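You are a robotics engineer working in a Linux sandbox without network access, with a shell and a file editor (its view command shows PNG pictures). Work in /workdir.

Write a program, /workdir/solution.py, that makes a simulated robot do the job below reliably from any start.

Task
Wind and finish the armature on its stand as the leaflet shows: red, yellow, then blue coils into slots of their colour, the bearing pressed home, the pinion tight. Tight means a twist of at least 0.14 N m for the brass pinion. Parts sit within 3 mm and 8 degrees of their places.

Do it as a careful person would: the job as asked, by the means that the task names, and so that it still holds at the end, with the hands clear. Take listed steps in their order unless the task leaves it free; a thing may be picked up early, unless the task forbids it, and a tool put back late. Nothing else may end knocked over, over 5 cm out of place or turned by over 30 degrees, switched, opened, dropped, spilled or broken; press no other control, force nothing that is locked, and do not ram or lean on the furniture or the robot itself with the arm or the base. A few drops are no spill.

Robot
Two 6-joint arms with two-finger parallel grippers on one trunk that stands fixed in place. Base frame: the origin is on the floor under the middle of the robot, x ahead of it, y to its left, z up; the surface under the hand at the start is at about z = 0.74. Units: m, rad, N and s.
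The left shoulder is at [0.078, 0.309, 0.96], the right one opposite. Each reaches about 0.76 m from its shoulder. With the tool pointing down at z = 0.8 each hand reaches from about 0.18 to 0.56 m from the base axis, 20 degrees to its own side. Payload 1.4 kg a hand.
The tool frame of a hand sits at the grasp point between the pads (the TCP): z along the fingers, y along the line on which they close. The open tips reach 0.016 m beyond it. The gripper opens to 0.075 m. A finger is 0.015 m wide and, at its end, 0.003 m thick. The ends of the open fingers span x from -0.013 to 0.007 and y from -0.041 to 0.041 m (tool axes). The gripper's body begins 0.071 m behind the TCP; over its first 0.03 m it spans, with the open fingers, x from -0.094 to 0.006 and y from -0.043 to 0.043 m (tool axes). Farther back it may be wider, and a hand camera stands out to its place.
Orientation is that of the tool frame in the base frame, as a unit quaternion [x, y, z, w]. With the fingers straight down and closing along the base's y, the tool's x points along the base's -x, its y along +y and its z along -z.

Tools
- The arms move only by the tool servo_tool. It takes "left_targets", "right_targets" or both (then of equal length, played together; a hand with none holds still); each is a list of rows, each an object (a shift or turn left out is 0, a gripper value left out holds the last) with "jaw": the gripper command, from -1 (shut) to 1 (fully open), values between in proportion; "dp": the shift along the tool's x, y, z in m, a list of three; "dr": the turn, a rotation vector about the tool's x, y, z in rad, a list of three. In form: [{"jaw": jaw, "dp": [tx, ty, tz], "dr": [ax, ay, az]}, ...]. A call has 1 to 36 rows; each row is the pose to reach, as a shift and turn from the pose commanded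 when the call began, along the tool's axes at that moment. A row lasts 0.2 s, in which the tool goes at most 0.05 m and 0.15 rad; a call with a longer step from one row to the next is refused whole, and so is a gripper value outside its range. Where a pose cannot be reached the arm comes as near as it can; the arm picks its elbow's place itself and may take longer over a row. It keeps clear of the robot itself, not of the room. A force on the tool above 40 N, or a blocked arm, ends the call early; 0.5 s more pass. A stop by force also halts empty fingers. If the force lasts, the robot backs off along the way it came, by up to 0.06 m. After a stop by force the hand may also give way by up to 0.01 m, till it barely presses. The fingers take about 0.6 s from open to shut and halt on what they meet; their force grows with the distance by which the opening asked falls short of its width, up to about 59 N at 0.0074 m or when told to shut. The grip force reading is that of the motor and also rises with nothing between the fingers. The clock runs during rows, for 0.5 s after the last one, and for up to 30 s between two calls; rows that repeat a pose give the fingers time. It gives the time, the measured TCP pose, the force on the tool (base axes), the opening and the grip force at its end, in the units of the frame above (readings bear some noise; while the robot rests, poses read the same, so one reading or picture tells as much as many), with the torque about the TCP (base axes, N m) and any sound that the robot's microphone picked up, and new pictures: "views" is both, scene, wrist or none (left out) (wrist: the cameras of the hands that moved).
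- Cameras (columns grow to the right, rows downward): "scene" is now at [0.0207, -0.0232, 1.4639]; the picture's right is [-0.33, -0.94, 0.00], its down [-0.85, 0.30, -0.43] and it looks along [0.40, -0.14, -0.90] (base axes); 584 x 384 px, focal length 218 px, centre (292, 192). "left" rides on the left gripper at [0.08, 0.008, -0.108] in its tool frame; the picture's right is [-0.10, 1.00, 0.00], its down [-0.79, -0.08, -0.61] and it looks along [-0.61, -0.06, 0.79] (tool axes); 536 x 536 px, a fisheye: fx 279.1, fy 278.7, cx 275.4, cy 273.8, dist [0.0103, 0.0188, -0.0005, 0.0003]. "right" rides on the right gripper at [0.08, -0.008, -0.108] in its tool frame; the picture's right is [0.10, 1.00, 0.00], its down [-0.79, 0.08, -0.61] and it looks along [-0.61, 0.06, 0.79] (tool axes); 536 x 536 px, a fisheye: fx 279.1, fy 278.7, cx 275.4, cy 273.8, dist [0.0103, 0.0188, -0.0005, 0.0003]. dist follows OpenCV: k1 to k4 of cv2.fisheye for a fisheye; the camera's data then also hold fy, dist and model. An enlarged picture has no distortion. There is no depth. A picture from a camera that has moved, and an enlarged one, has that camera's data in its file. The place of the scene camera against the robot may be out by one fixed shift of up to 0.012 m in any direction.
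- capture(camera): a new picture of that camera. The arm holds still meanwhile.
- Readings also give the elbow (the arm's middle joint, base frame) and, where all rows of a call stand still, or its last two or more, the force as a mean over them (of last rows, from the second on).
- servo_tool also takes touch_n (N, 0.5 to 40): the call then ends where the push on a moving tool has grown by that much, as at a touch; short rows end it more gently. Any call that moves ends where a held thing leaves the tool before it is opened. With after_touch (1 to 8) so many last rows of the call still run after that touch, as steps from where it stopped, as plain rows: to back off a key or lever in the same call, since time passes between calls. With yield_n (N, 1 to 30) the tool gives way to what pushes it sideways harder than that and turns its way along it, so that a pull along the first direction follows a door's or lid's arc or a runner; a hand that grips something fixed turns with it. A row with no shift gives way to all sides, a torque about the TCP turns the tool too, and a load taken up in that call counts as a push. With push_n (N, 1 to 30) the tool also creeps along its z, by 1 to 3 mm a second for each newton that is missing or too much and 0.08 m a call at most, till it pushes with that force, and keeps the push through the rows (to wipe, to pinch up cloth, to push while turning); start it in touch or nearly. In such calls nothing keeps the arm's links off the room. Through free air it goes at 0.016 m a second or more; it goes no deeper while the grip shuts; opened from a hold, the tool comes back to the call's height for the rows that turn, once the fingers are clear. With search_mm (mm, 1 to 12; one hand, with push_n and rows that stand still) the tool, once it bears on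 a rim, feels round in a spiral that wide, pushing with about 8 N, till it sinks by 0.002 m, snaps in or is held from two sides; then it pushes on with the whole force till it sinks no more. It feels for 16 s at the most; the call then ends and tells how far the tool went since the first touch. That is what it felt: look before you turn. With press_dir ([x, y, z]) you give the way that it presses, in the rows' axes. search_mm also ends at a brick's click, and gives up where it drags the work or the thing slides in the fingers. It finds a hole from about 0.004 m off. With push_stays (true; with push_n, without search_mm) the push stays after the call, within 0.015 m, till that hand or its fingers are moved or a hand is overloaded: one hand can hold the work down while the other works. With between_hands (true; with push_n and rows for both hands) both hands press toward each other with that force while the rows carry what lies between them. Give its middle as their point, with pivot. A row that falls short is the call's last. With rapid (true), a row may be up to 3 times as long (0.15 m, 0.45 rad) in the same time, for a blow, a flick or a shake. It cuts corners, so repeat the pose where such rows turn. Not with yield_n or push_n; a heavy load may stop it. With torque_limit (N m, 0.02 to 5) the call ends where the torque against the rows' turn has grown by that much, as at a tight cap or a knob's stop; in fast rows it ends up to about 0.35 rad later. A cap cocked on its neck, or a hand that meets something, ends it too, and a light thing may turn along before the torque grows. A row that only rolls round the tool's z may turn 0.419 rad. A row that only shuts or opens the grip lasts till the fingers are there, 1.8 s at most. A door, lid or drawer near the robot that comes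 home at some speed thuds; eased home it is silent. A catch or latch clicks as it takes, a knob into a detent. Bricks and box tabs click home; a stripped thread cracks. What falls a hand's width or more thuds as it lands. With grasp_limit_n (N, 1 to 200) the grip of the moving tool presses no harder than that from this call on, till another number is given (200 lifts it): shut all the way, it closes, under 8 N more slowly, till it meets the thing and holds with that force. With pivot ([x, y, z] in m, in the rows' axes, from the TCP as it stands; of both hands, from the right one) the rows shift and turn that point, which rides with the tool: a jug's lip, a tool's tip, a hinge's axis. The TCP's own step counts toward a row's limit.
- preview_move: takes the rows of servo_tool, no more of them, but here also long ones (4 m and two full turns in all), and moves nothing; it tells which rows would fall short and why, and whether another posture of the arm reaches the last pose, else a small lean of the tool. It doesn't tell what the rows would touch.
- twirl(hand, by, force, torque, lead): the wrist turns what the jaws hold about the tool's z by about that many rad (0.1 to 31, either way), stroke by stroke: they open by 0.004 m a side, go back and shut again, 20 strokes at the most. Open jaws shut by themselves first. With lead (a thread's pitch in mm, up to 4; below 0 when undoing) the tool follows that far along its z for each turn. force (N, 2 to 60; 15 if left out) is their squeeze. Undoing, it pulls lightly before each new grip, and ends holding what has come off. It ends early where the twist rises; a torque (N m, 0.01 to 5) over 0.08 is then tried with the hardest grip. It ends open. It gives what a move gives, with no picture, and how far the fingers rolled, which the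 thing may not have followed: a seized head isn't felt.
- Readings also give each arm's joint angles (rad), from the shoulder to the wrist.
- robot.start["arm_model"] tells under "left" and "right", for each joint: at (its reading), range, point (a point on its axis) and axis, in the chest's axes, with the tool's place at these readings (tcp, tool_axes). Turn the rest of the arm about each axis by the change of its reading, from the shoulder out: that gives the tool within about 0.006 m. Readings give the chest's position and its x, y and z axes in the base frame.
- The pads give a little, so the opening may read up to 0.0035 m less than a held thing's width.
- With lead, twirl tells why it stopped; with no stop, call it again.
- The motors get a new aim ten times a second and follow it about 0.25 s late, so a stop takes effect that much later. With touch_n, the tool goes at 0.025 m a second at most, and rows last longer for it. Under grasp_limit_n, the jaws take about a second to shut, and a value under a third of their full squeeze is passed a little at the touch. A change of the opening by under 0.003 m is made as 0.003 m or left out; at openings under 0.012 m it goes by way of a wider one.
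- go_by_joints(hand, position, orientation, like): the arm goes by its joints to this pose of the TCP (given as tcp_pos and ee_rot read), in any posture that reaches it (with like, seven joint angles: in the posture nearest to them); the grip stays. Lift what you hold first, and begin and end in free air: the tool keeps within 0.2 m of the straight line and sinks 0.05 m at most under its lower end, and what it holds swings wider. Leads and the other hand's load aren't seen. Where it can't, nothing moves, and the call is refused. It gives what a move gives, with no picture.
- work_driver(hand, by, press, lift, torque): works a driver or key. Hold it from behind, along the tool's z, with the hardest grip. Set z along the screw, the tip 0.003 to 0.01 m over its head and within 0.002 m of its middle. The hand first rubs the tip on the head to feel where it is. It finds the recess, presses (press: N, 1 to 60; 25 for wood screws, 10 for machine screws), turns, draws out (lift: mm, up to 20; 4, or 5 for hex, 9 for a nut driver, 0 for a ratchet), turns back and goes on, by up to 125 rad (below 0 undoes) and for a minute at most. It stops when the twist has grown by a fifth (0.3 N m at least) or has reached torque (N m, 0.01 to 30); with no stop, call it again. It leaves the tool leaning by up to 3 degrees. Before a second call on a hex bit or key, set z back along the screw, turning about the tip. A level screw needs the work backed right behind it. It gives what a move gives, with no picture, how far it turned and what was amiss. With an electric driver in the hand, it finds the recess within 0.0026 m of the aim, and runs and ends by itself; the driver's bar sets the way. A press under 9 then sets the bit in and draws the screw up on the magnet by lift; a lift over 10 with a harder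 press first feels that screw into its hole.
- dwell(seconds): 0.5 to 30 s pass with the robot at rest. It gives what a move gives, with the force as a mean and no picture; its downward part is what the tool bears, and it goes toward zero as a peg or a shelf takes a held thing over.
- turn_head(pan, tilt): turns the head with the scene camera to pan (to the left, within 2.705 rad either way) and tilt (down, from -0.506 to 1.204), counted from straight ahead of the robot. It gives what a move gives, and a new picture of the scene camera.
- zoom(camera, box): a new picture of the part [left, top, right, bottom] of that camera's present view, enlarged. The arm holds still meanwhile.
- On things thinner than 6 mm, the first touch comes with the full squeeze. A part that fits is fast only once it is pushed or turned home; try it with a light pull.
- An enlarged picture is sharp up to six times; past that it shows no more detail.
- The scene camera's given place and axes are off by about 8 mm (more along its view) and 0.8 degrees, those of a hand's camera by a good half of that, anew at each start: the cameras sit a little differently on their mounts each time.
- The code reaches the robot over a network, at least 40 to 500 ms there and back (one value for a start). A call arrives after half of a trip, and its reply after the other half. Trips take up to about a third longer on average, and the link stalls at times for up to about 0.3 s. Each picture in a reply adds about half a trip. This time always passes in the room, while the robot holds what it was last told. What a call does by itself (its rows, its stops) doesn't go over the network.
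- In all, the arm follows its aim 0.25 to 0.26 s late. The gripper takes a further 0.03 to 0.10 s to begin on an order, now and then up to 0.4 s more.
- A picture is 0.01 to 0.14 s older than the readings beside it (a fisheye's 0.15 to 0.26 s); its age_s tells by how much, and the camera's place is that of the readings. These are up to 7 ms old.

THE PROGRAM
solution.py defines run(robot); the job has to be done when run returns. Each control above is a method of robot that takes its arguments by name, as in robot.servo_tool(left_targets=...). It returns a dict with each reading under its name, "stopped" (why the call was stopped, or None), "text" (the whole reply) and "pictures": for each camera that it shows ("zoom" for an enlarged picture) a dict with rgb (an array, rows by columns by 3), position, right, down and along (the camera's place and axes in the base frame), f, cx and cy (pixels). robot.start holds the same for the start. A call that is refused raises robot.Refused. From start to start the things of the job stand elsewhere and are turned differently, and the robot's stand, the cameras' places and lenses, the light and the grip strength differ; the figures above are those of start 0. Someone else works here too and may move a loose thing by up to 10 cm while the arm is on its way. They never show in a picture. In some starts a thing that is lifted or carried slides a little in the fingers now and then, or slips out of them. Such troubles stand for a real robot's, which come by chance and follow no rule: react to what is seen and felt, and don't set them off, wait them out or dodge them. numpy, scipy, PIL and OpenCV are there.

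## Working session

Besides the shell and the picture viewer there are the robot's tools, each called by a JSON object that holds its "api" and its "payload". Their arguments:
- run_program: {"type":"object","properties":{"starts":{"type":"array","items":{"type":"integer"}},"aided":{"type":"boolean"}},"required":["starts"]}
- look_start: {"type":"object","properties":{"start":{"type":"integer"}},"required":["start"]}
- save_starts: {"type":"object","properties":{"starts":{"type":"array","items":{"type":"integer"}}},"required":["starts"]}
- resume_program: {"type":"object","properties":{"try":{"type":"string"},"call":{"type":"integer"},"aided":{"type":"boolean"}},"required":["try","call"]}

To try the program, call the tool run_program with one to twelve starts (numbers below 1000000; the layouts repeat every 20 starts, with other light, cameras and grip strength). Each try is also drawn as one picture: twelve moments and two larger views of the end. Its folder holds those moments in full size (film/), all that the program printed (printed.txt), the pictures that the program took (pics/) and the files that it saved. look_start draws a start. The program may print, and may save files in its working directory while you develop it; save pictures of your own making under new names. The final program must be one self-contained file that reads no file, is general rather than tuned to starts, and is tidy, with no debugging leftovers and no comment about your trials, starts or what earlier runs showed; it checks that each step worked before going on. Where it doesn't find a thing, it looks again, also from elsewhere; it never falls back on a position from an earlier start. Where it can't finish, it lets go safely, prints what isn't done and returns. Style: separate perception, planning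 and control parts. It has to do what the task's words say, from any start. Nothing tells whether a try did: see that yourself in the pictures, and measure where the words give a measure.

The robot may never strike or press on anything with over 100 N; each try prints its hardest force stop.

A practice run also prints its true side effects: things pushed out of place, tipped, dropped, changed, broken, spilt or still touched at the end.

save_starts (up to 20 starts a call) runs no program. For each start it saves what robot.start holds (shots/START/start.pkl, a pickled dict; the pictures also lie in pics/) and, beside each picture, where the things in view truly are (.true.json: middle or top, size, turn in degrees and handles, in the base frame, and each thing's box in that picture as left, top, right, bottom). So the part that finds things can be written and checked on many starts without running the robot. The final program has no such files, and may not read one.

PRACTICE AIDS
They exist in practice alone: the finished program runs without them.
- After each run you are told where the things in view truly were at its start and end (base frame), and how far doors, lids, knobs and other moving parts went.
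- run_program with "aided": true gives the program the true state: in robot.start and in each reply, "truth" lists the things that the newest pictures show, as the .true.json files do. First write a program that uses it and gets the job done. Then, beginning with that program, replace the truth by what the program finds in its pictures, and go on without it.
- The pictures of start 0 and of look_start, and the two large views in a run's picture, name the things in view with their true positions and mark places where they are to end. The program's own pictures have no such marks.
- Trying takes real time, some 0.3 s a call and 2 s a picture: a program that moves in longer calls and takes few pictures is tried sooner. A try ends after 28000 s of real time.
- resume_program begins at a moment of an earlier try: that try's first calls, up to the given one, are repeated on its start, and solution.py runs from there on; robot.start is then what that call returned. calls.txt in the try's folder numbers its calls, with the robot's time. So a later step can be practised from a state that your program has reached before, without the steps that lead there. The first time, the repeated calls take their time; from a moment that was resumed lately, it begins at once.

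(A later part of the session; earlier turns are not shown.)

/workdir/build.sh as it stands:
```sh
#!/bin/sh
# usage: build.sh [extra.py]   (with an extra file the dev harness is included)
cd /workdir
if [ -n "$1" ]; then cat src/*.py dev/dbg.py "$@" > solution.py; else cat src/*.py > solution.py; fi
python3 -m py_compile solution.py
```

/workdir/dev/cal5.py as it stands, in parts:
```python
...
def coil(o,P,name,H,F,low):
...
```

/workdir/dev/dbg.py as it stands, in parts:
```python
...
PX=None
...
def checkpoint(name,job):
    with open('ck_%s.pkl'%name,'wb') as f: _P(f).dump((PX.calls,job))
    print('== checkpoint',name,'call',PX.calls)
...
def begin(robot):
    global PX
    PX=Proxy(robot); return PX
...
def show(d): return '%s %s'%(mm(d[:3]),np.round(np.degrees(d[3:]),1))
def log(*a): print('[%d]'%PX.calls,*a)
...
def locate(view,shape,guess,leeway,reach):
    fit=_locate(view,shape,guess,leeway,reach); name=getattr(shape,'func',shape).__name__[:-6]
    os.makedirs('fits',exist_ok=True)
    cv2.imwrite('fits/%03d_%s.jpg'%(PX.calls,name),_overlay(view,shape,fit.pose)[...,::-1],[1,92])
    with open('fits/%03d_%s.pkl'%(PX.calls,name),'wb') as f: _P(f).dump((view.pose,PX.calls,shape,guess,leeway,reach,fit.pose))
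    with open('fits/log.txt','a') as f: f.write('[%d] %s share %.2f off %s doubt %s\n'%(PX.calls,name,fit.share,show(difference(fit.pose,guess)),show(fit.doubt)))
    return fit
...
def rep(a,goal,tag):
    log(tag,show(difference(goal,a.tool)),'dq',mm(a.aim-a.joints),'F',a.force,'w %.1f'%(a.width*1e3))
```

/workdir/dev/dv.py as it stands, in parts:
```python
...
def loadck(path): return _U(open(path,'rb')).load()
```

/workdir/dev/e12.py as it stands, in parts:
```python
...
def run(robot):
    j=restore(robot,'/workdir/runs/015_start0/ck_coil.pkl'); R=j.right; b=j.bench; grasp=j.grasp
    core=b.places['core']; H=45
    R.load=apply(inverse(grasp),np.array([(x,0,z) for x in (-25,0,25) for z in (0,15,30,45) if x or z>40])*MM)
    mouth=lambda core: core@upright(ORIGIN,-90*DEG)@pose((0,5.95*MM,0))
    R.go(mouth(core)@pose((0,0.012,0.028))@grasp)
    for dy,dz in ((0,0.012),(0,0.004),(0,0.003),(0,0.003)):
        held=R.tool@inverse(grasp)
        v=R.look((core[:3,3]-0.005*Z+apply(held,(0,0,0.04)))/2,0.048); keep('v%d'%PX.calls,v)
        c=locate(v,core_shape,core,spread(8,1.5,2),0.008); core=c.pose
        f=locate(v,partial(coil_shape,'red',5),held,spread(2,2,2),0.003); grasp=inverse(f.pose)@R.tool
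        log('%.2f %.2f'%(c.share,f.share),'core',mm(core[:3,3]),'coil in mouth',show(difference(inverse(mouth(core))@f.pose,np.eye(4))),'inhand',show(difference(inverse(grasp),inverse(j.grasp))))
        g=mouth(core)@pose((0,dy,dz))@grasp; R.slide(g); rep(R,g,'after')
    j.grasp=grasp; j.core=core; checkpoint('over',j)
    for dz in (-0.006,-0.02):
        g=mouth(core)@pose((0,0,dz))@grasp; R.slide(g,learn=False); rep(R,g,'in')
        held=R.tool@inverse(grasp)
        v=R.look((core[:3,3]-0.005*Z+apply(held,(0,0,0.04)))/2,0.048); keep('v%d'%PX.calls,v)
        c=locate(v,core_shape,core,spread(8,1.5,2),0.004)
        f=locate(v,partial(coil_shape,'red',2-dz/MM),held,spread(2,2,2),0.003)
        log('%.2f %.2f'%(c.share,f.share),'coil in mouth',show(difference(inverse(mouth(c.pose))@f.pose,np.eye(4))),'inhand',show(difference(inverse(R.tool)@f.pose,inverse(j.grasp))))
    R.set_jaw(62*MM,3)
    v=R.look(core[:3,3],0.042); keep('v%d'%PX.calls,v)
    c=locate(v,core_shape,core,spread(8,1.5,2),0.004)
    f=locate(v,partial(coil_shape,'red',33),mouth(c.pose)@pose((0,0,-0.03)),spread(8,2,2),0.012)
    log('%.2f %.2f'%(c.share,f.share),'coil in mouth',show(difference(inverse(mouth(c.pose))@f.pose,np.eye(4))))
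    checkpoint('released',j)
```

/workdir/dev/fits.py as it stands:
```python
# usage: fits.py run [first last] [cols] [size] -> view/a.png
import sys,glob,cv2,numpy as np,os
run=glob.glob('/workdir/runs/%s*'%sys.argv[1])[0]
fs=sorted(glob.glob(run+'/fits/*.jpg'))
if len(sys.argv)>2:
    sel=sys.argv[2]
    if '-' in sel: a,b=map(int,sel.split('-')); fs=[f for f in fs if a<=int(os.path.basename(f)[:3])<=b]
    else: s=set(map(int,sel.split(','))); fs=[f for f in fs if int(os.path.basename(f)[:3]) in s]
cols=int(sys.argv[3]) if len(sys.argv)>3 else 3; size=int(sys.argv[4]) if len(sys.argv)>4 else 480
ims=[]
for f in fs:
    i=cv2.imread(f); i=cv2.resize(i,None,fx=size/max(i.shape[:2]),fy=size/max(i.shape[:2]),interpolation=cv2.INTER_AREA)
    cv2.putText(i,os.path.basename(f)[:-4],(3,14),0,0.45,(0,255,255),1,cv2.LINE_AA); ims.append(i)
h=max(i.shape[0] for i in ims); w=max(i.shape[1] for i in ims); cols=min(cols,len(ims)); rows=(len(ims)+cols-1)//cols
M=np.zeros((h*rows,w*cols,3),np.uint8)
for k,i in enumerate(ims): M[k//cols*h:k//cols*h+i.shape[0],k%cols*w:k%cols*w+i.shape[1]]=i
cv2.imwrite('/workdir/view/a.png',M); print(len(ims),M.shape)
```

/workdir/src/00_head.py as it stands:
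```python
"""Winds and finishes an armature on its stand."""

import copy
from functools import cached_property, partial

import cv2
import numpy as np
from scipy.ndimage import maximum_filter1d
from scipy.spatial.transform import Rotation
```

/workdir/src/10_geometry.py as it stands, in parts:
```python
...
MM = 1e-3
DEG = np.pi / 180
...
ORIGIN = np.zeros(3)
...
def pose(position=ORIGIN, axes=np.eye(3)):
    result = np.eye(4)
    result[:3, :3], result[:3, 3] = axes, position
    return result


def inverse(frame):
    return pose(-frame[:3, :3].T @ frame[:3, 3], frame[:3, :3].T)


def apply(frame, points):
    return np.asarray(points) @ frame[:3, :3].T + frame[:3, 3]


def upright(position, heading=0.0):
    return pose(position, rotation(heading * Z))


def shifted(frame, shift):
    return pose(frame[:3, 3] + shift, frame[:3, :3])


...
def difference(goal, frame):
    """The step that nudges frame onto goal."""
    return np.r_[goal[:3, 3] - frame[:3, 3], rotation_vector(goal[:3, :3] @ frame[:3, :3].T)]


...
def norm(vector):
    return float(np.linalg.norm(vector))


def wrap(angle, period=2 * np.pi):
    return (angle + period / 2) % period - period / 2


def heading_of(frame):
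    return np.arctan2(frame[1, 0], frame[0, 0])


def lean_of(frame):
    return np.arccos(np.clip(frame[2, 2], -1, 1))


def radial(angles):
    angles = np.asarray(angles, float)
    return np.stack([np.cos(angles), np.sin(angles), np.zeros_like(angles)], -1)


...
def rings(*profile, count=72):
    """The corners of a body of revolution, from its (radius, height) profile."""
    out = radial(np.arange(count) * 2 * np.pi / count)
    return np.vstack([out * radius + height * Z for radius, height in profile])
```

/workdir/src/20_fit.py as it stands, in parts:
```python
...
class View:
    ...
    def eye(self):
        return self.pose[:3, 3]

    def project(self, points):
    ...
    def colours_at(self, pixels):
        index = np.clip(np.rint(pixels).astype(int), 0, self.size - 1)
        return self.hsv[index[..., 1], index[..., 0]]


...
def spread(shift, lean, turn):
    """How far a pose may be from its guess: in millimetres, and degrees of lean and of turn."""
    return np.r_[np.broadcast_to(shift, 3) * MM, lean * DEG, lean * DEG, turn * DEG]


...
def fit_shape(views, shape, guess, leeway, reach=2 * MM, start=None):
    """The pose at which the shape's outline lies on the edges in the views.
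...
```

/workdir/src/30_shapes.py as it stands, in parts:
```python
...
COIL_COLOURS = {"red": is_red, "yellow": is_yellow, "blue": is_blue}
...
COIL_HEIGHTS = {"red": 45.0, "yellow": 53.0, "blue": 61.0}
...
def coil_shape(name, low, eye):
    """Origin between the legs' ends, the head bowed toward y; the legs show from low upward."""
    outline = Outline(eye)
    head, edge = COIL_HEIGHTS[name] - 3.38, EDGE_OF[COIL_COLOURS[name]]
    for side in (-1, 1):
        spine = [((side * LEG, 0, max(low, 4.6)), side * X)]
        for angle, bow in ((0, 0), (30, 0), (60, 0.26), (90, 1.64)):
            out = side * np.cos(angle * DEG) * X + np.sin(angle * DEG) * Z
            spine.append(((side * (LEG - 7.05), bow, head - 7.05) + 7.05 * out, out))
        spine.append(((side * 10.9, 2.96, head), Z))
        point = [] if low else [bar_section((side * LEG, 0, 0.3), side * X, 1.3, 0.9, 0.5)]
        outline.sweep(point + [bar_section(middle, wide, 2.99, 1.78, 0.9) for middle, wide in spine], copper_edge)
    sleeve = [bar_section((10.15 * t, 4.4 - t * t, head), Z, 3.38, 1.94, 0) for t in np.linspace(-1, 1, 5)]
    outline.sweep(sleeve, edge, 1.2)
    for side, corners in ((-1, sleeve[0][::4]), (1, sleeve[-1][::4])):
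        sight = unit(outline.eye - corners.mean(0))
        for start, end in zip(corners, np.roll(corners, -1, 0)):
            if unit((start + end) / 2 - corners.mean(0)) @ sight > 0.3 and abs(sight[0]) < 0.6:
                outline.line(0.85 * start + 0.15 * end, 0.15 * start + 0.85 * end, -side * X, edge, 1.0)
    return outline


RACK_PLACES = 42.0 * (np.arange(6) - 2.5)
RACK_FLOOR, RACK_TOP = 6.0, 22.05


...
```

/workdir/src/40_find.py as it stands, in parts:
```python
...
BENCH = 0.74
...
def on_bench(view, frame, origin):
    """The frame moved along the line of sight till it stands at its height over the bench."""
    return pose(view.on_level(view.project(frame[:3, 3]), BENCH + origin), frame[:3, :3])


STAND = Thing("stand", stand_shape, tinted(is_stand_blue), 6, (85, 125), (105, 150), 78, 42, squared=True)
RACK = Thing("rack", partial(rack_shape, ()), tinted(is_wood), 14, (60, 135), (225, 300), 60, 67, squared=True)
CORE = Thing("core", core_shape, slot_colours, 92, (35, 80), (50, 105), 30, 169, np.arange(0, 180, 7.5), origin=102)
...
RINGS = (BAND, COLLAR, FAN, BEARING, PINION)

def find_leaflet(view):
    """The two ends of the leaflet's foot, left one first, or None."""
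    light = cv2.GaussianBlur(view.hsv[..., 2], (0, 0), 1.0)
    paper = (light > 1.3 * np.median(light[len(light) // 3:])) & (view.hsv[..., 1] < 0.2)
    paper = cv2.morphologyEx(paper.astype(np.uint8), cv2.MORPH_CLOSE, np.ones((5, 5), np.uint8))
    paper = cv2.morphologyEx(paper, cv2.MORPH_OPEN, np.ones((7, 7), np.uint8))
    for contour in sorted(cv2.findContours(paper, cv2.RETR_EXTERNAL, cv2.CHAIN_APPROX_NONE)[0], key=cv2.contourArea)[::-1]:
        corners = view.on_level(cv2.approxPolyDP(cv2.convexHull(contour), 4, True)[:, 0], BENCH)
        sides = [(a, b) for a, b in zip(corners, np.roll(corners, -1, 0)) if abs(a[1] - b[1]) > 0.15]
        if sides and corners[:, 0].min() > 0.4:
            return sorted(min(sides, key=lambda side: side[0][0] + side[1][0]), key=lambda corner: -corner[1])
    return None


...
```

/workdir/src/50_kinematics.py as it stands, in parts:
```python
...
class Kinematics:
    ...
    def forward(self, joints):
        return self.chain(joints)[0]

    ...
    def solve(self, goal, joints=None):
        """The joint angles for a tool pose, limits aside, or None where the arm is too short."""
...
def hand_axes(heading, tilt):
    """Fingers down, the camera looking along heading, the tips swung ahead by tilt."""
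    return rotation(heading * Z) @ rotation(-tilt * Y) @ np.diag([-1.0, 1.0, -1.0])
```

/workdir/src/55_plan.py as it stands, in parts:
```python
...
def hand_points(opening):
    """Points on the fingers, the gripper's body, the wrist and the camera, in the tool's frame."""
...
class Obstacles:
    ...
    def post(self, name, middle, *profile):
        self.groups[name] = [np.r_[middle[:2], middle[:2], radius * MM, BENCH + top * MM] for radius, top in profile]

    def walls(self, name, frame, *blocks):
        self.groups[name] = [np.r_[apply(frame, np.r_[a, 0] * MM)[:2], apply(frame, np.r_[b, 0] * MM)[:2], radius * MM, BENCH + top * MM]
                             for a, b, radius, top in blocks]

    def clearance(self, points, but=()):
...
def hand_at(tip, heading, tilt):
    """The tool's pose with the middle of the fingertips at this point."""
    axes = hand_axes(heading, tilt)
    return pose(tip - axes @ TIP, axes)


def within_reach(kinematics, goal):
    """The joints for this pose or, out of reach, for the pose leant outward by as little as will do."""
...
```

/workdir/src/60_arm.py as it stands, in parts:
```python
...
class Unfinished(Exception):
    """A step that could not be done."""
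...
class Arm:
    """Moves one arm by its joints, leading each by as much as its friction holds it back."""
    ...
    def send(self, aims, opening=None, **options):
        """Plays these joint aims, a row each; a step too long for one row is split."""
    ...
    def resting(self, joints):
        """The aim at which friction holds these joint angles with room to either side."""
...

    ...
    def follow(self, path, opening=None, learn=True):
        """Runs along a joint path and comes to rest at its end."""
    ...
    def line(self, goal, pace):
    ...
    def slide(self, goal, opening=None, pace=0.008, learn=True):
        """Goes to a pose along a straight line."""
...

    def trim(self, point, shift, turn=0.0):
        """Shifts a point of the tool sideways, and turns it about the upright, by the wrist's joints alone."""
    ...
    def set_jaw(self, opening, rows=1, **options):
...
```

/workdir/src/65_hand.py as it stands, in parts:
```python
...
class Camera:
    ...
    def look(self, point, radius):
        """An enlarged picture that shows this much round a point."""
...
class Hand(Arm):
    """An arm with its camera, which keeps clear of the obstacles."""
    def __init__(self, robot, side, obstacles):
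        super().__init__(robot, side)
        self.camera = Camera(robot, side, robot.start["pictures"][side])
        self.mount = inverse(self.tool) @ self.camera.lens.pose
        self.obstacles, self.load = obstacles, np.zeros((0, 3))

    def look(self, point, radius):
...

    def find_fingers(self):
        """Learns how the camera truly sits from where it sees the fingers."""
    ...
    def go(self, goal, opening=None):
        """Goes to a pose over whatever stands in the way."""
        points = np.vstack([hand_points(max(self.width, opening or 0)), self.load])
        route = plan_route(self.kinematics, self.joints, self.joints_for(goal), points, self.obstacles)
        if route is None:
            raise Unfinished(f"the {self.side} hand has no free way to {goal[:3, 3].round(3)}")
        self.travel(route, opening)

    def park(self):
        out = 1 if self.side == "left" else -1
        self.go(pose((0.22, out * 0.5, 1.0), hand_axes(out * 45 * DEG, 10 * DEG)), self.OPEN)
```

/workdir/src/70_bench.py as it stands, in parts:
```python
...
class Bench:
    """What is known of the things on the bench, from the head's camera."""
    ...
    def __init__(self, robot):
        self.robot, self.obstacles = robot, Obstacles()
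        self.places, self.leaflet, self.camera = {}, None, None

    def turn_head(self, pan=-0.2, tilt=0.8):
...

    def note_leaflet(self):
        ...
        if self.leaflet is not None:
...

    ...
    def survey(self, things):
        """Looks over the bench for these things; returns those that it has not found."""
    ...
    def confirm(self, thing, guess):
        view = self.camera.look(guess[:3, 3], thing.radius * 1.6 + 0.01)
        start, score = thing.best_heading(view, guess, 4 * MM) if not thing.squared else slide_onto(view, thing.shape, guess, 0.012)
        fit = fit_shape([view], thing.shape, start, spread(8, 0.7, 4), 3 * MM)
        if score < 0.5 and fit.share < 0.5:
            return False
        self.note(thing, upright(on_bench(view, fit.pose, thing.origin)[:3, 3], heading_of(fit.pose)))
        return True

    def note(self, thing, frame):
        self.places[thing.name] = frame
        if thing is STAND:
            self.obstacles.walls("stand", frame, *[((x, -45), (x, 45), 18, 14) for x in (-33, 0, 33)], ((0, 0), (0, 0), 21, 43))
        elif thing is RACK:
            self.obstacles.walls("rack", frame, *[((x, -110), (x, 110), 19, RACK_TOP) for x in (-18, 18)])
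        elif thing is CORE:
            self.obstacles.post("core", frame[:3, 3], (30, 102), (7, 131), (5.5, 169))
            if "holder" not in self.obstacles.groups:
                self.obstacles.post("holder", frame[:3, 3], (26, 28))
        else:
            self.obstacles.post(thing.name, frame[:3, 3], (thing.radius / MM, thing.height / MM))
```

```bash
cd /workdir && python3 - <<'EOF'
s=open('src/30_shapes.py').read()
s=s.replace('max(low, 4.6)','max(low, 4.3)').replace('side * X, 1.3, 0.9, 0.5)','side * X, 1.5, 1.0, 0.5)').replace('10.15 * t','10.07 * t')
s=s.replace('''RACK_FLOOR, RACK_TOP = 6.0, 22.05
''','''RACK_FLOOR, RACK_TOP = 6.0, 22.05
''')
open('src/30_shapes.py','w').write(s)

s=open('src/40_find.py').read()
s=s.replace('''def find_leaflet(view):''','''def in_rack(place, bow):
    """The pose, in the rack's frame, of a coil in this place; bow is 1 or -1."""
    return upright(np.array([0, RACK_PLACES[place], RACK_FLOOR]) * MM, (1 - bow) * np.pi / 2)


def racked_coil(name):
    return partial(coil_shape, name, RACK_TOP - RACK_FLOOR + 2)


def find_coils(view, rack):
    """The colour and the bow of the coil in each place of the rack that holds one."""
    coils = {}
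    for place in range(len(RACK_PLACES)):
        scores = {}
        for name, tint in COIL_COLOURS.items():
            for bow in (1, -1):
                frame = rack @ in_rack(place, bow)
                sleeve = [(x, 4, COIL_HEIGHTS[name] - z) for x in range(-8, 9, 2) for z in (0.5, 2, 3.5)]
                showing = max(tint(view.colours_at(view.project(apply(frame, (sleeve + lean * Y) * MM)))).mean()
                              for lean in (-2, 0, 2))
                if showing > 0.5:
                    scores[name, bow] = showing + fit_shape([view], racked_coil(name), frame, spread(1, 2, 1), 1.5 * MM).share
        if scores:
            coils[place] = max(scores, key=scores.get)
    return coils


def find_leaflet(view):''')
open('src/40_find.py','w').write(s)
EOF
cat > src/57_grasps.py <<'EOF'
# ======================================================================================
# Planning: which hand carries a thing, and how it takes hold of it
# ======================================================================================

SEAT = 105.7 * MM
COIL_DEPTH, COIL_ENTRY, COIL_GRIP = 34 * MM, 15 * MM, 20 * MM
COIL_WIDTH, COIL_OPENING = 50.4 * MM, 64 * MM


def coil_mouths(name):
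    """The two poses, in the core's frame, in which a coil of this colour stands on its slots."""
    first = 60 * list(COIL_COLOURS).index(name) - 90
    return [upright(ORIGIN, (first + half) * DEG) @ pose(5.95 * MM * Y) for half in (0, 180)]


def coil_points(name):
    top = COIL_HEIGHTS[name]
    return np.array([(x, 0, z) for x in (-25, 25) for z in np.linspace(0, top - 5, 5)] + [(0, 6, top - 7), (0, 6, top)]) * MM


def lifted(frame, *heights):
    return [shifted(frame, height * Z) for height in heights]


def rating(hand, tools, opening, but=()):
    """How well a hand takes these poses: 0 with room to spare, below -20 if it does not."""
    margin = 20 * DEG
    for tool in tools:
        margin = min(margin, hand.kinematics.margin(hand.kinematics.solve(tool)))
        if margin < 3 * DEG:
            return -np.inf
    points = hand_points(opening)
    room = min(hand.obstacles.clearance(apply(tool, points), but) for tool in tools)
    return margin / DEG - 20 - 3 * max(8 - room / MM, 0)


class Carry:
    """A hand and its grasp (the tool's pose in the thing's frame) for one move of a coil."""

    def __init__(self, hands, name, place, start, end, into):
        self.place, self.into, self.score = place, into, -np.inf
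        for tilt in sorted(range(4, 41, 4), key=lambda tilt: abs(tilt - 27)):
            for hand in hands:
                for side in (1, -1):
                    cost = 0.2 * abs(tilt - 27)
                    grasp = hand_at((COIL_HEIGHTS[name] * MM - COIL_GRIP) * Z, side * np.pi / 2, tilt * DEG)
                    if -cost > self.score:
                        score = rating(hand, lifted(start @ grasp, 0, 0.04) + lifted(end @ grasp, 0, 0.035),
                                       COIL_OPENING, (place, "core", "rack")) - cost
                        if score > self.score:
                            self.score, self.hand, self.grasp = score, hand, grasp


def plan_coil(hands, bench, place, mouth):
    """The score and the moves that bring a coil to its slots: at once, or by way of a free place in the rack."""
    (name, bow), rack = bench.coils[place], bench.places["rack"]
    start, end = rack @ in_rack(place, bow), bench.places["core"] @ mouth
    direct = Carry(hands, name, place, start, end, None)
    best = direct.score, [direct]
    for free in sorted(set(range(len(RACK_PLACES))) - set(bench.coils)):
        for bow in (1, -1):
            if best[0] < -14:
                second = Carry(hands, name, free, rack @ in_rack(free, bow), end, None)
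                if second.score > -20:
                    first = Carry(hands, name, place, start, rack @ in_rack(free, bow), (free, bow))
                    best = max(best, (min(first.score, second.score) - 8, [first, second]), key=lambda plan: plan[0])
    return best


def plan_winding(hands, bench, name, mouths):
    """The first move toward putting the coils of this colour on these mouths, and the mouth that it is for."""
    places = [place for place, coil in bench.coils.items() if coil[0] == name]
    plans = {(place, k): plan_coil(hands, bench, place, mouth) for place in places for k, mouth in enumerate(mouths)}
    pairings = [list(zip(order, range(len(mouths)))) for order in permutations(places, len(mouths))]
    if not pairings:
        raise Unfinished(f"a {name} coil is missing")
    pairs = max(pairings, key=lambda pairs: sum(plans[pair][0] for pair in pairs))
    pair = max(pairs, key=lambda pair: plans[pair][0])
    if plans[pair][0] < -40:
        raise Unfinished(f"no hand can bring a {name} coil to its slots")
    return plans[pair][1][0], pair[1]
EOF
python3 - <<'EOF'
s=open('/workdir/src/00_head.py').read()
s=s.replace("from functools import cached_property, partial\n","from functools import cached_property, partial\nfrom itertools import permutations\n")
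open('/workdir/src/00_head.py','w').write(s)
EOF
cat > dev/t.py <<'EOF'
exec(open('/workdir/dev/dv.py').read())
import time
class J: pass
_,j=loadck('runs/014_start0/ck_seated.pkl'); b=j.bench
rack=b.places['rack']; b.places['rack']=rack=upright(rack[:3,3],wrap(heading_of(rack),np.pi))
b.coils={p:(n,1) for p,n in enumerate(['red','red','yellow','yellow','blue','blue'])}
for p,(name,_) in b.coils.items(): b.obstacles.walls(p,rack,((-22,RACK_PLACES[p]),(22,RACK_PLACES[p]),4,6+COIL_HEIGHTS[name]))
for name in COIL_COLOURS:
    mouths=coil_mouths(name)
    while mouths:
        t=time.time(); c,k=plan_winding([j.left,j.right],b,name,mouths)
        print(name,c.place,'->',c.into or np.round(heading_of(mouths[k])/DEG+90),c.hand.side,'tilt',np.round(180-lean_of(c.grasp)/DEG),'score %.1f'%c.score,'%.1fs'%(time.time()-t))
        del b.coils[c.place], b.obstacles.groups[c.place]
        if c.into:
            p=c.into[0]; b.coils[p]=(name,c.into[1]); b.obstacles.walls(p,rack,((-22,RACK_PLACES[p]),(22,RACK_PLACES[p]),4,6+COIL_HEIGHTS[name]))
        else: mouths.pop(k)
EOF
python3 dev/t.py
```

```text
red 0 -> 0.0 right tilt 28.0 score -0.2 0.4s
red 1 -> 180.0 left tilt 36.0 score -3.4 0.2s
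yellow 2 -> 60.0 right tilt 40.0 score -3.2 2.8s
yellow 3 -> (2, -1) left tilt 4.0 score -8.5 1.8s
yellow 2 -> 240.0 right tilt 40.0 score -3.2 0.2s
blue 4 -> 120.0 left tilt 32.0 score -1.0 1.6s
blue 5 -> -60.0 left tilt 32.0 score -9.8 0.2s
```

```bash
cd /workdir && python3 - <<'EOF'
s=open('src/57_grasps.py').read()
s=s.replace("cost = 0.2 * abs(tilt - 27)","cost = 0.2 * abs(tilt - 27) + 0.5 * max(tilt - 34, 0)")
s=s.replace("""                if second.score > -20:
                    first = Carry(hands, name, place, start, rack @ in_rack(free, bow), (free, bow))
                    best = max(best, (min(first.score, second.score) - 8, [first, second]), key=lambda plan: plan[0])""","""                if second.score - 5 > best[0]:
                    first = Carry(hands, name, place, start, rack @ in_rack(free, bow), (free, bow))
                    best = max(best, (first.score + second.score - 5, [first, second]), key=lambda plan: plan[0])""")
s=s.replace("""            if best[0] < -14:
                second = Carry(hands, name, free, rack @ in_rack(free, bow), end, None)
                if second.score - 5 > best[0]:
                    first = Carry(hands, name, place, start, rack @ in_rack(free, bow), (free, bow))
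                    best = max(best, (first.score + second.score - 5, [first, second]), key=lambda plan: plan[0])""","""            if best[0] < -12:
                second = Carry(hands, name, free, rack @ in_rack(free, bow), end, None)
                if second.score - 5 > best[0]:
                    first = Carry(hands, name, place, start, rack @ in_rack(free, bow), (free, bow))
                    best = max(best, (first.score + second.score - 5, [first, second]), key=lambda plan: plan[0])""")
open('src/57_grasps.py','w').write(s)

s=open('src/65_hand.py').read()
s=s.replace('''        self.obstacles, self.load = obstacles, np.zeros((0, 3))
''','''        self.obstacles, self.parked = obstacles, False
        self.grasp, self.load = None, np.zeros((0, 3))
''')
s=s.replace('''        points = np.vstack([hand_points(max(self.width, opening or 0)), self.load])
''','''        points, self.parked = hand_points(max(self.width, opening or 0)), False
        if self.grasp is not None:
            points = np.vstack([points, apply(inverse(self.grasp), self.load)])
''')
s=s.replace('''        out = 1 if self.side == "left" else -1
        self.go(pose((0.22, out * 0.5, 1.0), hand_axes(out * 45 * DEG, 10 * DEG)), self.OPEN)
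''','''        out = 1 if self.side == "left" else -1
        if not self.parked:
            self.go(pose((0.22, out * 0.5, 1.0), hand_axes(out * 45 * DEG, 10 * DEG)), self.OPEN)
        self.parked = True

    @property
    def held(self):
        """The pose of the thing in the fingers."""
        return self.tool @ inverse(self.grasp)

    def rise(self, height):
        self.follow(self.line(shifted(self.tool, height * Z), 0.008), learn=False)

    def line_up(self, sight, point, tolerance, slack=3 * MM):
        """Looks and corrects till a point of the tool is where the goal that sight() gives would put it."""
        for _ in range(8):
            goal = sight()
            miss, turn = apply(goal, point()) - apply(self.tool, point()), difference(goal, self.tool)[3:]
            if abs(miss[2]) > slack or norm(miss[:2]) > 4 * MM or norm(turn) > 2.5 * DEG:
                self.slide(goal)
            elif norm(miss[:2]) > tolerance or abs(turn[2]) > 1.5 * DEG:
                self.trim(apply(self.tool, point()), miss, turn[2] * (abs(turn[2]) > 0.8 * DEG))
            else:
                return
        raise Unfinished(f"the {self.side} hand does not come to rest where it should")

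    def grip(self, width, force):
        """Shuts the fingers; tells whether they hold something of this width."""
        self.set_jaw(0, 3, grasp_limit_n=force)
        return -4.5 * MM < self.width - width < 2.5 * MM

    def release(self, opening):
        if self.weight:
            self.weight = 0.0
            self.send([self.resting(self.joints)] * 2)
        self.set_jaw(opening, 3)
        self.grasp = None
''')
open('src/65_hand.py','w').write(s)

s=open('src/70_bench.py').read()
s=s.replace("self.places, self.leaflet, self.camera = {}, None, None","self.places, self.coils, self.leaflet, self.camera = {}, {}, None, None")
s=s.replace("upright(on_bench(view, fit.pose, thing.origin)[:3, 3], heading_of(fit.pose)))","upright(on_bench(view, fit.pose, thing.origin)[:3, 3], wrap(heading_of(fit.pose), np.pi)))")
s=s.replace('''        elif thing is CORE:
            self.obstacles.post("core", frame[:3, 3], (30, 102), (7, 131), (5.5, 169))
''','''        elif thing is CORE:
            top = (frame[2, 3] - BENCH) / MM
            self.obstacles.post("core", frame[:3, 3], (30, top), (7, top + 29), (5.5, top + 67))
''')
s=s.rstrip('\n')+'''

    def note_coil(self, place, name, bow):
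        self.coils[place] = name, bow
        y = RACK_PLACES[place] + 2 * bow
        self.obstacles.walls(place, self.places["rack"], ((-21, y), (21, y), 4.5, RACK_FLOOR + COIL_HEIGHTS[name]))

    def survey_coils(self):
        rack = self.places["rack"]
        for place, coil in find_coils(self.camera.look(rack[:3, 3] + 0.03 * Z, 0.095), rack).items():
            self.note_coil(place, *coil)

    def forget(self, name):
        self.coils.pop(name, None)
        self.obstacles.groups.pop(name, None)


'''
open('src/70_bench.py','w').write(s)
EOF
cat > src/80_job.py <<'EOF'
# ======================================================================================
# The job
# ======================================================================================

class Lost(Unfinished):
    """A thing is not where it was thought to be."""


def seen(view, shape, guess, leeway, reach, least=0.4):
    fit = locate(view, shape, guess, leeway, reach)
    if fit.share < least:
        raise Lost("a part is not where it was expected")
    return fit.pose


def levelled(frame, height):
    """The frame set upright about the point at this height on its axis."""
    return upright(apply(frame, height * Z) - height * Z, heading_of(frame))


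class Job:
    def __init__(self, robot):
        self.bench = Bench(robot)
        self.hands = self.left, self.right = [Hand(robot, side, self.bench.obstacles) for side in ("left", "right")]

    def use(self, hand):
        for other in self.hands:
            if other is not hand:
                other.park()
        return hand

    def prepare(self):
        bench = self.bench
        bench.obstacles.post("unknown", np.array([0.5, -0.2]), (200, 175))
        self.right.park()
        bench.forget("unknown")
        bench.turn_head()
        bench.note_leaflet()
        bench.survey((STAND, RACK, CORE))
        bench.survey_coils()
        bench.survey(RINGS)
        for hand, landmarks in ((self.left, (STAND, RACK)), (self.right, (STAND, CORE))):
            self.calibrate(self.use(hand), landmarks)

    def calibrate(self, hand, landmarks):
        for k, thing in enumerate(landmarks):
            known = self.bench.places[thing.name]
            bearing = hand.kinematics.bearing(known[:3, 3])
            tip = np.r_[known[:2, 3], 0.90 if thing is CORE else 0.84] - 0.05 * radial(bearing)
            hand.go(hand.kinematics.forward(within_reach(hand.kinematics, hand_at(tip, bearing, 20 * DEG))))
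            if k == 0:
                hand.find_fingers()
            view = hand.look(known[:3, 3], thing.radius + (0.05 if k == 0 else 0.03) + (0.06 if thing is RACK else 0))
            fit = locate(view, thing.shape, known, spread(25, 6, 6), 0.04 if k == 0 else 0.015)
            fit = fit_shape([view], thing.shape, known, spread(25, 6, 6), 8 * MM, fit.pose)
            hand.calibrate(locate(view, thing.shape, fit.pose, spread(25, 6, 6), 0.004).pose, known)

    def mount_core(self):
        hand, bench = self.use(self.right), self.bench
        core, grasp = bench.places["core"], hand_at(-13 * MM * Z, 40 * DEG, 15 * DEG)
        hand.go(shifted(core @ grasp, 0.045 * Z), hand.OPEN)
        for height in (0.02, 0):
            core = seen(hand.look(core[:3, 3] - 0.01 * Z, 0.042), core_shape, core, spread(8, 1.5, 2), 0.008)
            hand.slide(shifted(core @ grasp, height * Z))
        if not hand.grip(60 * MM, 40):
            raise Lost("the core is not in the fingers")
        bench.forget("core")
        hand.grasp, hand.load, hand.weight = grasp, rings((30, 0), (30, -26), (7, -60), (7, -94), count=12) * MM, 5.4
        hand.rise(0.06)
        stand = bench.places["stand"]
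        hand.go(shifted(stand @ grasp, (SEAT + 0.055) * Z))
        for height in (0.045, -0.004):
            stand = seen(hand.look(stand[:3, 3] + 0.03 * Z, 0.1), stand_shape, stand, spread(8, 1.5, 2), 0.012)
            core = seen(hand.look(hand.tool[:3, 3], 0.042), core_shape, hand.held, spread(3, 2, 2), 0.004)
            hand.grasp = inverse(core) @ hand.tool
            hand.slide(shifted(levelled(stand, 0.03) @ hand.grasp, (SEAT + height) * Z), learn=False)
        hand.release(hand.OPEN)
        core = seen(hand.look(hand.tool[:3, 3], 0.042), core_shape, shifted(stand, SEAT * Z), spread(5, 2, 2), 0.008)
        log("core seated", show(difference(core, shifted(bench.places["stand"], SEAT * Z))))
        bench.note(CORE, shifted(bench.places["stand"], SEAT * Z))
        hand.rise(0.03)

    def wind(self, name):
        mouths = coil_mouths(name)
        while mouths:
            carry, k = plan_winding(self.hands, self.bench, name, mouths)
            log("---", name, carry.place, carry.into, k, carry.hand.side, round(180 - lean_of(carry.grasp) / DEG), "%.1f" % carry.score)
            hand = self.use(carry.hand)
            self.take_coil(hand, carry.place, carry.grasp)
            if carry.into:
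                self.rack_coil(hand, name, *carry.into)
            else:
                self.insert_coil(hand, name, mouths.pop(k))

    def take_coil(self, hand, place, grasp):
        name, bow = self.bench.coils[place]
        coil, middle = self.bench.places["rack"] @ in_rack(place, bow), COIL_HEIGHTS[name] * MM - 0.015
        hand.go(shifted(coil @ grasp, 0.035 * Z), COIL_OPENING)
        for height, reach in ((0.012, 0.012), (0, 0.004)):
            coil = seen(hand.look(apply(coil, middle * Z), 0.045), racked_coil(name), coil, spread(8, 2, 3), reach)
            hand.slide(shifted(levelled(coil, middle) @ grasp, height * Z))
        rep(hand, levelled(coil, middle) @ grasp, "at coil")
        if not hand.grip(COIL_WIDTH, 20):
            raise Lost(f"the {name} coil is not in the fingers")
        self.bench.forget(place)
        hand.grasp, hand.load = grasp, coil_points(name)
        hand.rise(0.03)

    def enter_coil(self, hand, name, shape, target, mouth, depth):
        """Lowers the held coil's legs into the holes at this pose of a target; returns the target's pose."""
        def sight():
            nonlocal target
            view = hand.look(((target @ mouth)[:3, 3] + apply(hand.held, COIL_HEIGHTS[name] * MM * Z)) / 2, 0.052)
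            target = seen(view, shape, target, spread(8, 1.5, 2), 0.008)
            hand.grasp = inverse(seen(view, partial(coil_shape, name, 0), hand.held, spread(3, 3, 2), 0.004)) @ hand.tool
            log("  coil in mouth", show(difference(inverse(target @ mouth) @ hand.held, np.eye(4))))
            return shifted(target @ mouth @ hand.grasp, 6 * MM * Z)

        hand.go(target @ mouth @ pose((0, 0.008, 0.032)) @ hand.grasp)
        hand.slide(shifted(sight(), 0.022 * Z))
        hand.line_up(sight, lambda: inverse(hand.grasp)[:3, 3], 1.0 * MM)
        goal = shifted(target @ mouth @ hand.grasp, -depth * Z)
        hand.slide(goal, learn=False)
        rep(hand, goal, "entered")
        return target

    def insert_coil(self, hand, name, mouth):
        core = self.enter_coil(hand, name, core_shape, self.bench.places["core"], mouth, COIL_ENTRY)
        hand.release(COIL_OPENING)
        view = hand.look(core[:3, 3] + 0.005 * Z, 0.042)
        core = seen(view, core_shape, core, spread(3, 1, 1), 0.004)
        coil = locate(view, partial(coil_shape, name, COIL_DEPTH / MM), core @ mouth @ pose(-COIL_DEPTH * Z), spread((1, 1, 8), 2, 2), 0.006)
        log("  seated %.2f" % coil.share, show(difference(inverse(core @ mouth) @ coil.pose, np.eye(4))))
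        self.bench.obstacles.post("coils", core[:3, 3], (25, (SEAT - COIL_DEPTH) / MM + COIL_HEIGHTS[name]))
        hand.rise(0.03)

    def rack_coil(self, hand, name, place, bow):
        empty = set(range(len(RACK_PLACES))) - set(self.bench.coils)
        mouth = shifted(in_rack(place, bow), (RACK_TOP - RACK_FLOOR) * MM * Z)
        self.enter_coil(hand, name, partial(rack_shape, empty), self.bench.places["rack"], mouth, 12 * MM)
        hand.release(COIL_OPENING)
        self.bench.note_coil(place, name, bow)
        hand.rise(0.03)


EOF
cat > dev/e13.py <<'EOF'
def run(robot):
    j=Job(begin(robot)); j.prepare(); log(j.bench.coils); checkpoint('cal',j)
    j.mount_core(); checkpoint('core',j)
    for name in COIL_COLOURS:
        j.wind(name); checkpoint(name,j)
EOF
cat >> dev/dbg.py <<'EOF'
_follow=Arm.follow
def _f(s,path,opening=None,learn=True):
    q0=s.joints.copy(); leads={k:v.copy() for k,v in s.leads.items()}; path=list(path)
    try: _follow(s,path,opening,learn)
    finally:
        with open('moves.pkl','ab') as f: pickle.dump((PX.calls,s.side,q0,np.array(path),s.joints.copy(),leads,s.weight,learn,s.aim.copy()),f)
Arm.follow=_f
EOF
./build.sh dev/e13.py
```

```text
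(no output)
```

{"api": "run_program", "payload": {"starts": [0]}}

```text
start 0: the program crashed; ended at 416 s after 171 calls; force stops 0; side effects: wind blue2 is still touched; picture: runs/017_start0/film.png
truly, at the start (base frame, m): unwound core middle [0.53, -0.26, 0.828], turned -70.0 degrees; red sleeved coil middle [0.495, 0.038, 0.768], turned 0.0 degrees; red sleeved coil middle [0.495, 0.08, 0.768], turned 0.0 degrees; yellow sleeved coil middle [0.495, 0.122, 0.772], turned 0.0 degrees; yellow sleeved coil middle [0.495, 0.164, 0.772], turned 0.0 degrees; blue sleeved coil middle [0.495, 0.206, 0.776], turned 0.0 degrees; blue sleeved coil middle [0.495, 0.248, 0.776], turned 0.0 degrees; binding band middle [0.587, -0.376, 0.746], turned -82.0 degrees; shaft collar middle [0.541, -0.127, 0.744], turned -74.0 degrees; cooling fan middle [0.365, -0.255, 0.745], turned -73.0 degrees; ball bearing middle [0.405, -0.44, 0.744], turned -118.0 degrees; brass pinion middle [0.394, -0.352, 0.749], turned -117.0 degrees
truly, at the end (base frame, m): unwound core middle [0.453, -0.096, 0.833], turned -90.0 degrees; red sleeved coil middle [0.46, -0.097, 0.835], turned -90.0 degrees; red sleeved coil middle [0.444, -0.096, 0.834], turned 90.0 degrees; yellow sleeved coil middle [0.457, -0.089, 0.838], turned -30.0 degrees; yellow sleeved coil middle [0.449, -0.103, 0.839], turned 150.0 degrees; blue sleeved coil middle [0.449, -0.088, 0.842], turned 30.0 degrees; blue sleeved coil middle [0.462, -0.112, 0.916], turned -150.0 degrees; binding band middle [0.587, -0.376, 0.746], turned -82.0 degrees; shaft collar middle [0.541, -0.127, 0.744], turned -74.0 degrees; cooling fan middle [0.365, -0.255, 0.745], turned -73.0 degrees; ball bearing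 middle [0.405, -0.44, 0.744], turned -118.0 degrees; brass pinion middle [0.394, -0.352, 0.749], turned -117.0 degrees; leaflet middle [0.801, -0.17, 0.873], turned -84.0 degrees
] [-0.5 -0.6 -0.2]
[118]   coil in mouth [-0.2  0.3  6.2] [ 0.2  0.  -0.1]
[119] entered [-0.4  0.1  0.2] [-0.   0.2 -0.2] dq [  1.7  -1.4 -10.    5.2   4.3   2.1] F [-0.7  0.5 -2.3] w 50.4
[121] --- yellow 2 None 0 right 40 -6.5
[128] at coil [ 1.7 -0.1  0.2] [ 0.  -0.2 -0.1] dq [ 0.7 -3.2 -9.4 -1.3  7.5  5.3] F [-1.9 -1.9  0.4] w 64.2
[132]   coil in mouth [-0.8  4.3 35.1] [-5.   0.7 -0.3]
[134]   coil in mouth [-0.2  1.4 26.3] [ 0.3 -0.  -0.1]
[136]   coil in mouth [0.5 0.7 5.5] [-0.1 -0.2 -0.2]
[137] entered [0.1 0.6 0.1] [ 0.2  0.2 -0.2] dq [ 2.4 -3.9 -8.6  0.9  3.3 10.4] F [0.7 0.7 0.2] w 50.4
[139]   seated 0.65 [ -1.    0.1 -33.8] [-1.3  0.1 -0.5]
== checkpoint yellow call 140
[140] --- blue 4 None 0 left 32 -1.0
[146] at coil [1.6 0.8 1.2] [ 0.1 -0.5  0.2] dq [ 0.9 -7.  -5.  -5.8  9.1  8.3] F [ 0.4 -0.5 -0.6] w 63.0
[150]   coil in mouth [ 1.7  8.  32.9] [-2.6 -0.3 -0.6]
[152]   coil in mouth [ 2.7 -3.2 35.9] [-1.3 -0.4  0.3]
[154]   coil in mouth [ 0.2 -0.1  6.3] [-0.2  0.2  0.1]
[155] entered [-0.5 -0.1 -2.1] [0.2 0.2 0.1] dq [ 2.8  3.2 -9.6  2.8  7.   8.6] F [-1.2  1.1 -1.2] w 50.6
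[157]   seated 0.82 [  0.7  -1.  -34.1] [-2.7 -0.   0.2]
[158] --- blue 5 None 0 left 32 -9.9
[164] at coil [0.8 0.8 2.8] [ 0.1 -0.3  0. ] dq [ 0.5 -6.8 -9.2  3.1  9.2  5.9] F [-1.1 -0.1 -1.1] w 63.6
[169]   coil in mouth [-2.1 -0.7 27.2] [-3.1  0.7 -0.5]
Traceback (most recent call last):
  File "solution.py", line 1500, in run
    j.wind(name); checkpoint(name,j)
    ~~~~~~^^^^^^
  File "solution.py", line 1384, in wind
    self.insert_coil(hand, name, mouths.pop(k))
    ~~~~~~~~~~~~~~~~^^^^^^^^^^^^^^^^^^^^^^^^^^^
  File "solution.py", line 1419, in insert_coil
    core = self.enter_coil(hand, name, core_shape, self.bench.places["core"], mouth, COIL_ENTRY)
  File "solution.py", line 1412, in enter_coil
    hand.line_up(sight, lambda: inverse(hand.grasp)[:3, 3], 1.0 * MM)
    ~~~~~~~~~~~~^^^^^^^^^^^^^^^^^^^^^^^^^^^^^^^^^^^^^^^^^^^^^^^^^^^^^
  File "solution.py", line 1187, in line_up
    goal = sight()
  File "solution.py", line 1405, in sight
    target = seen(view, shape, target, spread(8, 1.5, 2), 0.008)
  File "solution.py", line 1303, in seen
    raise Lost("a part is not where it was expected")
<run_path>.Lost: a part is not where it was expected
```

```bash
cd /workdir && head -60 runs/017_start0/printed.txt | cut -c1-170; tail -8 runs/017_start0/fits/log.txt; python3 dev/fits.py 017 150-171 4 400
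```

```text
[26] {0: ('red', 1), 1: ('red', 1), 2: ('yellow', 1), 3: ('yellow', 1), 4: ('blue', 1), 5: ('blue', 1)}
== checkpoint cal call 26
[43] core seated [-1.3  0.2  0.8] [0.2 0.1 0.2]
== checkpoint core call 44
[44] --- red 0 None 0 right 28 -0.2
[49] at coil [-0.9  0.4 -1.4] [-0.   0.2  0.1] dq [ 3.1 -0.1 -5.3  1.2  5.1  4.7] F [-0.1 -0.2 -0.5] w 63.6
[53]   coil in mouth [-2.7  7.5 30.7] [-3.2  0.1  0.4]
[55]   coil in mouth [ 1.9  0.1 28.3] [-0.1 -0.2 -0.2]
[57]   coil in mouth [ 1.5 -0.6  2.8] [-0.8 -0.3 -0.3]
[59]   coil in mouth [0.4 0.6 6.1] [ 0.2 -0.   0.3]
[60] entered [0.6 0.5 1.2] [-0.1  0.1  0.1] dq [  2.9  -2.4 -11.8   6.1   6.9   3.3] F [-1.1 -1.4 -1.3] w 50.4
[62]   seated 0.61 [  0.4  -0.3 -34. ] [-1.1 -0.   0.1]
[63] --- red 1 None 0 left 36 -6.2
[69] at coil [0.  0.2 0.3] [-0.   0.   0.3] dq [ 2.5 -3.5 -2.3 -3.9  8.  13.5] F [-2.9  0.6 -0.9] w 64.0
[74]   coil in mouth [ 1.5  7.9 27.8] [-1.5  0.6  4.4]
[76]   coil in mouth [-1.1  3.  31.2] [-0.5  0.4 -0.3]
[78]   coil in mouth [-0.4  0.2  3.8] [0.6 0.  0.3]
[79] entered [ 0.3 -0.8  2.5] [-0.4 -0.2  0.1] dq [ 2.2 -3.7 -9.7  1.   6.5  9.7] F [ 3.8 -3.1  0.5] w 50.2
[81]   seated 0.73 [  0.4  -0.2 -34.1] [-1.3  0.2 -0.2]
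== checkpoint red call 82
[82] --- yellow 2 None 0 right 40 -6.5
[89] at coil [-1.1  1.2 -1.5] [-0.  -0.   0.2] dq [ 5.3 -3.5 -1.8 -4.8  6.2  4.4] F [ 0.9  0.3 -0.6] w 64.2
[93]   coil in mouth [-0.4 10.3 32. ] [-3.9 -0.4  0.5]
[95]   coil in mouth [-2.3 -0.2 29.2] [-0.1 -0.3  0.2]
[97]   coil in mouth [-1.1 -0.5  4.1] [-0.3  0.5  1. ]
[99]   coil in mouth [-0.5  0.3  4.6] [-0.2  0.7  0.6]
[100] entered [-0.4  0.4  0.5] [ 0.1 -0.2  0.2] dq [ 3.  -9.   0.3 -6.   4.3  2.7] F [1.6 1.3 0.4] w 50.3
[102]   seated 0.66 [  0.6   0.  -34. ] [-0.4  0.   0.3]
[103] --- yellow 3 (2, -1) 0 left 4 -8.6
[109] at coil [0.4 0.3 1. ] [-0.  -0.1  0.1] dq [ 1.5 -1.8 -9.7  3.3  7.4  6.9] F [-2.3  1.6 -0.4] w 63.1
[114]   coil in mouth [-0.2  5.  33.9] [-1.3  0.1  0.8]
[116]   coil in mouth [ 2.6 -1.4 24. ] [-0.5 -0.6 -0.2]
[118]   coil in mouth [-0.2  0.3  6.2] [ 0.2  0.  -0.1]
[119] entered [-0.4  0.1  0.2] [-0.   0.2 -0.2] dq [  1.7  -1.4 -10.    5.2   4.3   2.1] F [-0.7  0.5 -2.3] w 50.4
[121] --- yellow 2 None 0 right 40 -6.5
[128] at coil [ 1.7 -0.1  0.2] [ 0.  -0.2 -0.1] dq [ 0.7 -3.2 -9.4 -1.3  7.5  5.3] F [-1.9 -1.9  0.4] w 64.2
[132]   coil in mouth [-0.8  4.3 35.1] [-5.   0.7 -0.3]
[134]   coil in mouth [-0.2  1.4 26.3] [ 0.3 -0.  -0.1]
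[136]   coil in mouth [0.5 0.7 5.5] [-0.1 -0.2 -0.2]
[137] entered [0.1 0.6 0.1] [ 0.2  0.2 -0.2] dq [ 2.4 -3.9 -8.6  0.9  3.3 10.4] F [0.7 0.7 0.2] w 50.4
[139]   seated 0.65 [ -1.    0.1 -33.8] [-1.3  0.1 -0.5]
== checkpoint yellow call 140
[140] --- blue 4 None 0 left 32 -1.0
[146] at coil [1.6 0.8 1.2] [ 0.1 -0.5  0.2] dq [ 0.9 -7.  -5.  -5.8  9.1  8.3] F [ 0.4 -0.5 -0.6] w 63.0
[150]   coil in mouth [ 1.7  8.  32.9] [-2.6 -0.3 -0.6]
[152]   coil in mouth [ 2.7 -3.2 35.9] [-1.3 -0.4  0.3]
[154]   coil in mouth [ 0.2 -0.1  6.3] [-0.2  0.2  0.1]
[155] entered [-0.5 -0.1 -2.1] [0.2 0.2 0.1] dq [ 2.8  3.2 -9.6  2.8  7.   8.6] F [-1.2  1.1 -1.2] w 50.6
[157]   seated 0.82 [  0.7  -1.  -34.1] [-2.7 -0.   0.2]
[158] --- blue 5 None 0 left 32 -9.9
[164] at coil [0.8 0.8 2.8] [ 0.1 -0.3  0. ] dq [ 0.5 -6.8 -9.2  3.1  9.2  5.9] F [-1.1 -0.1 -1.1] w 63.6
[169]   coil in mouth [-2.1 -0.7 27.2] [-3.1  0.7 -0.5]
Traceback (most recent call last):
  File "solution.py", line 1500, in run
    j.wind(name); checkpoint(name,j)
    ~~~~~~^^^^^^
[154] coil share 0.94 off [-0.   0.   0.1] [-0.1 -0.   0. ] doubt [0.1 0.1 0.1] [0.2 0.1 0.2]
[157] core share 0.50 off [-0.5  0.2  0.1] [ 0.1 -0.   0.1] doubt [0.  0.1 0.1] [0.1 0.1 0.1]
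[157] coil share 0.82 off [ 1.1 -0.5 -0.1] [-2.3 -1.4  0.2] doubt [0.2 0.4 0.1] [0.4 0.3 0.2]
[161] coil share 0.97 off [-0.8  0.7 -1.4] [-1.   0.3 -0.9] doubt [0.1 0.4 0.1] [0.6 0.1 0.3]
[163] coil share 0.96 off [ 0.1 -0.1 -0.3] [-0.7  0.1  0.3] doubt [0.1 0.4 0.1] [0.6 0.1 0.4]
[169] core share 0.42 off [ 3.1 -6.8  4.5] [-0.5 -0.2  0.4] doubt [0.1 0.1 0.2] [0.2 0.2 0.1]
[169] coil share 0.97 off [-0.6  1.3  2.6] [ 2.  1. -0.] doubt [0.1 0.2 0.1] [0.3 0.2 0.4]
[171] core share 0.10 off [7.1 0.8 7.9] [ 0.3 -1.9  2.7] doubt [0.2 0.3 0.4] [0.6 0.4 0.3]
13 (1600, 1600, 3)
```

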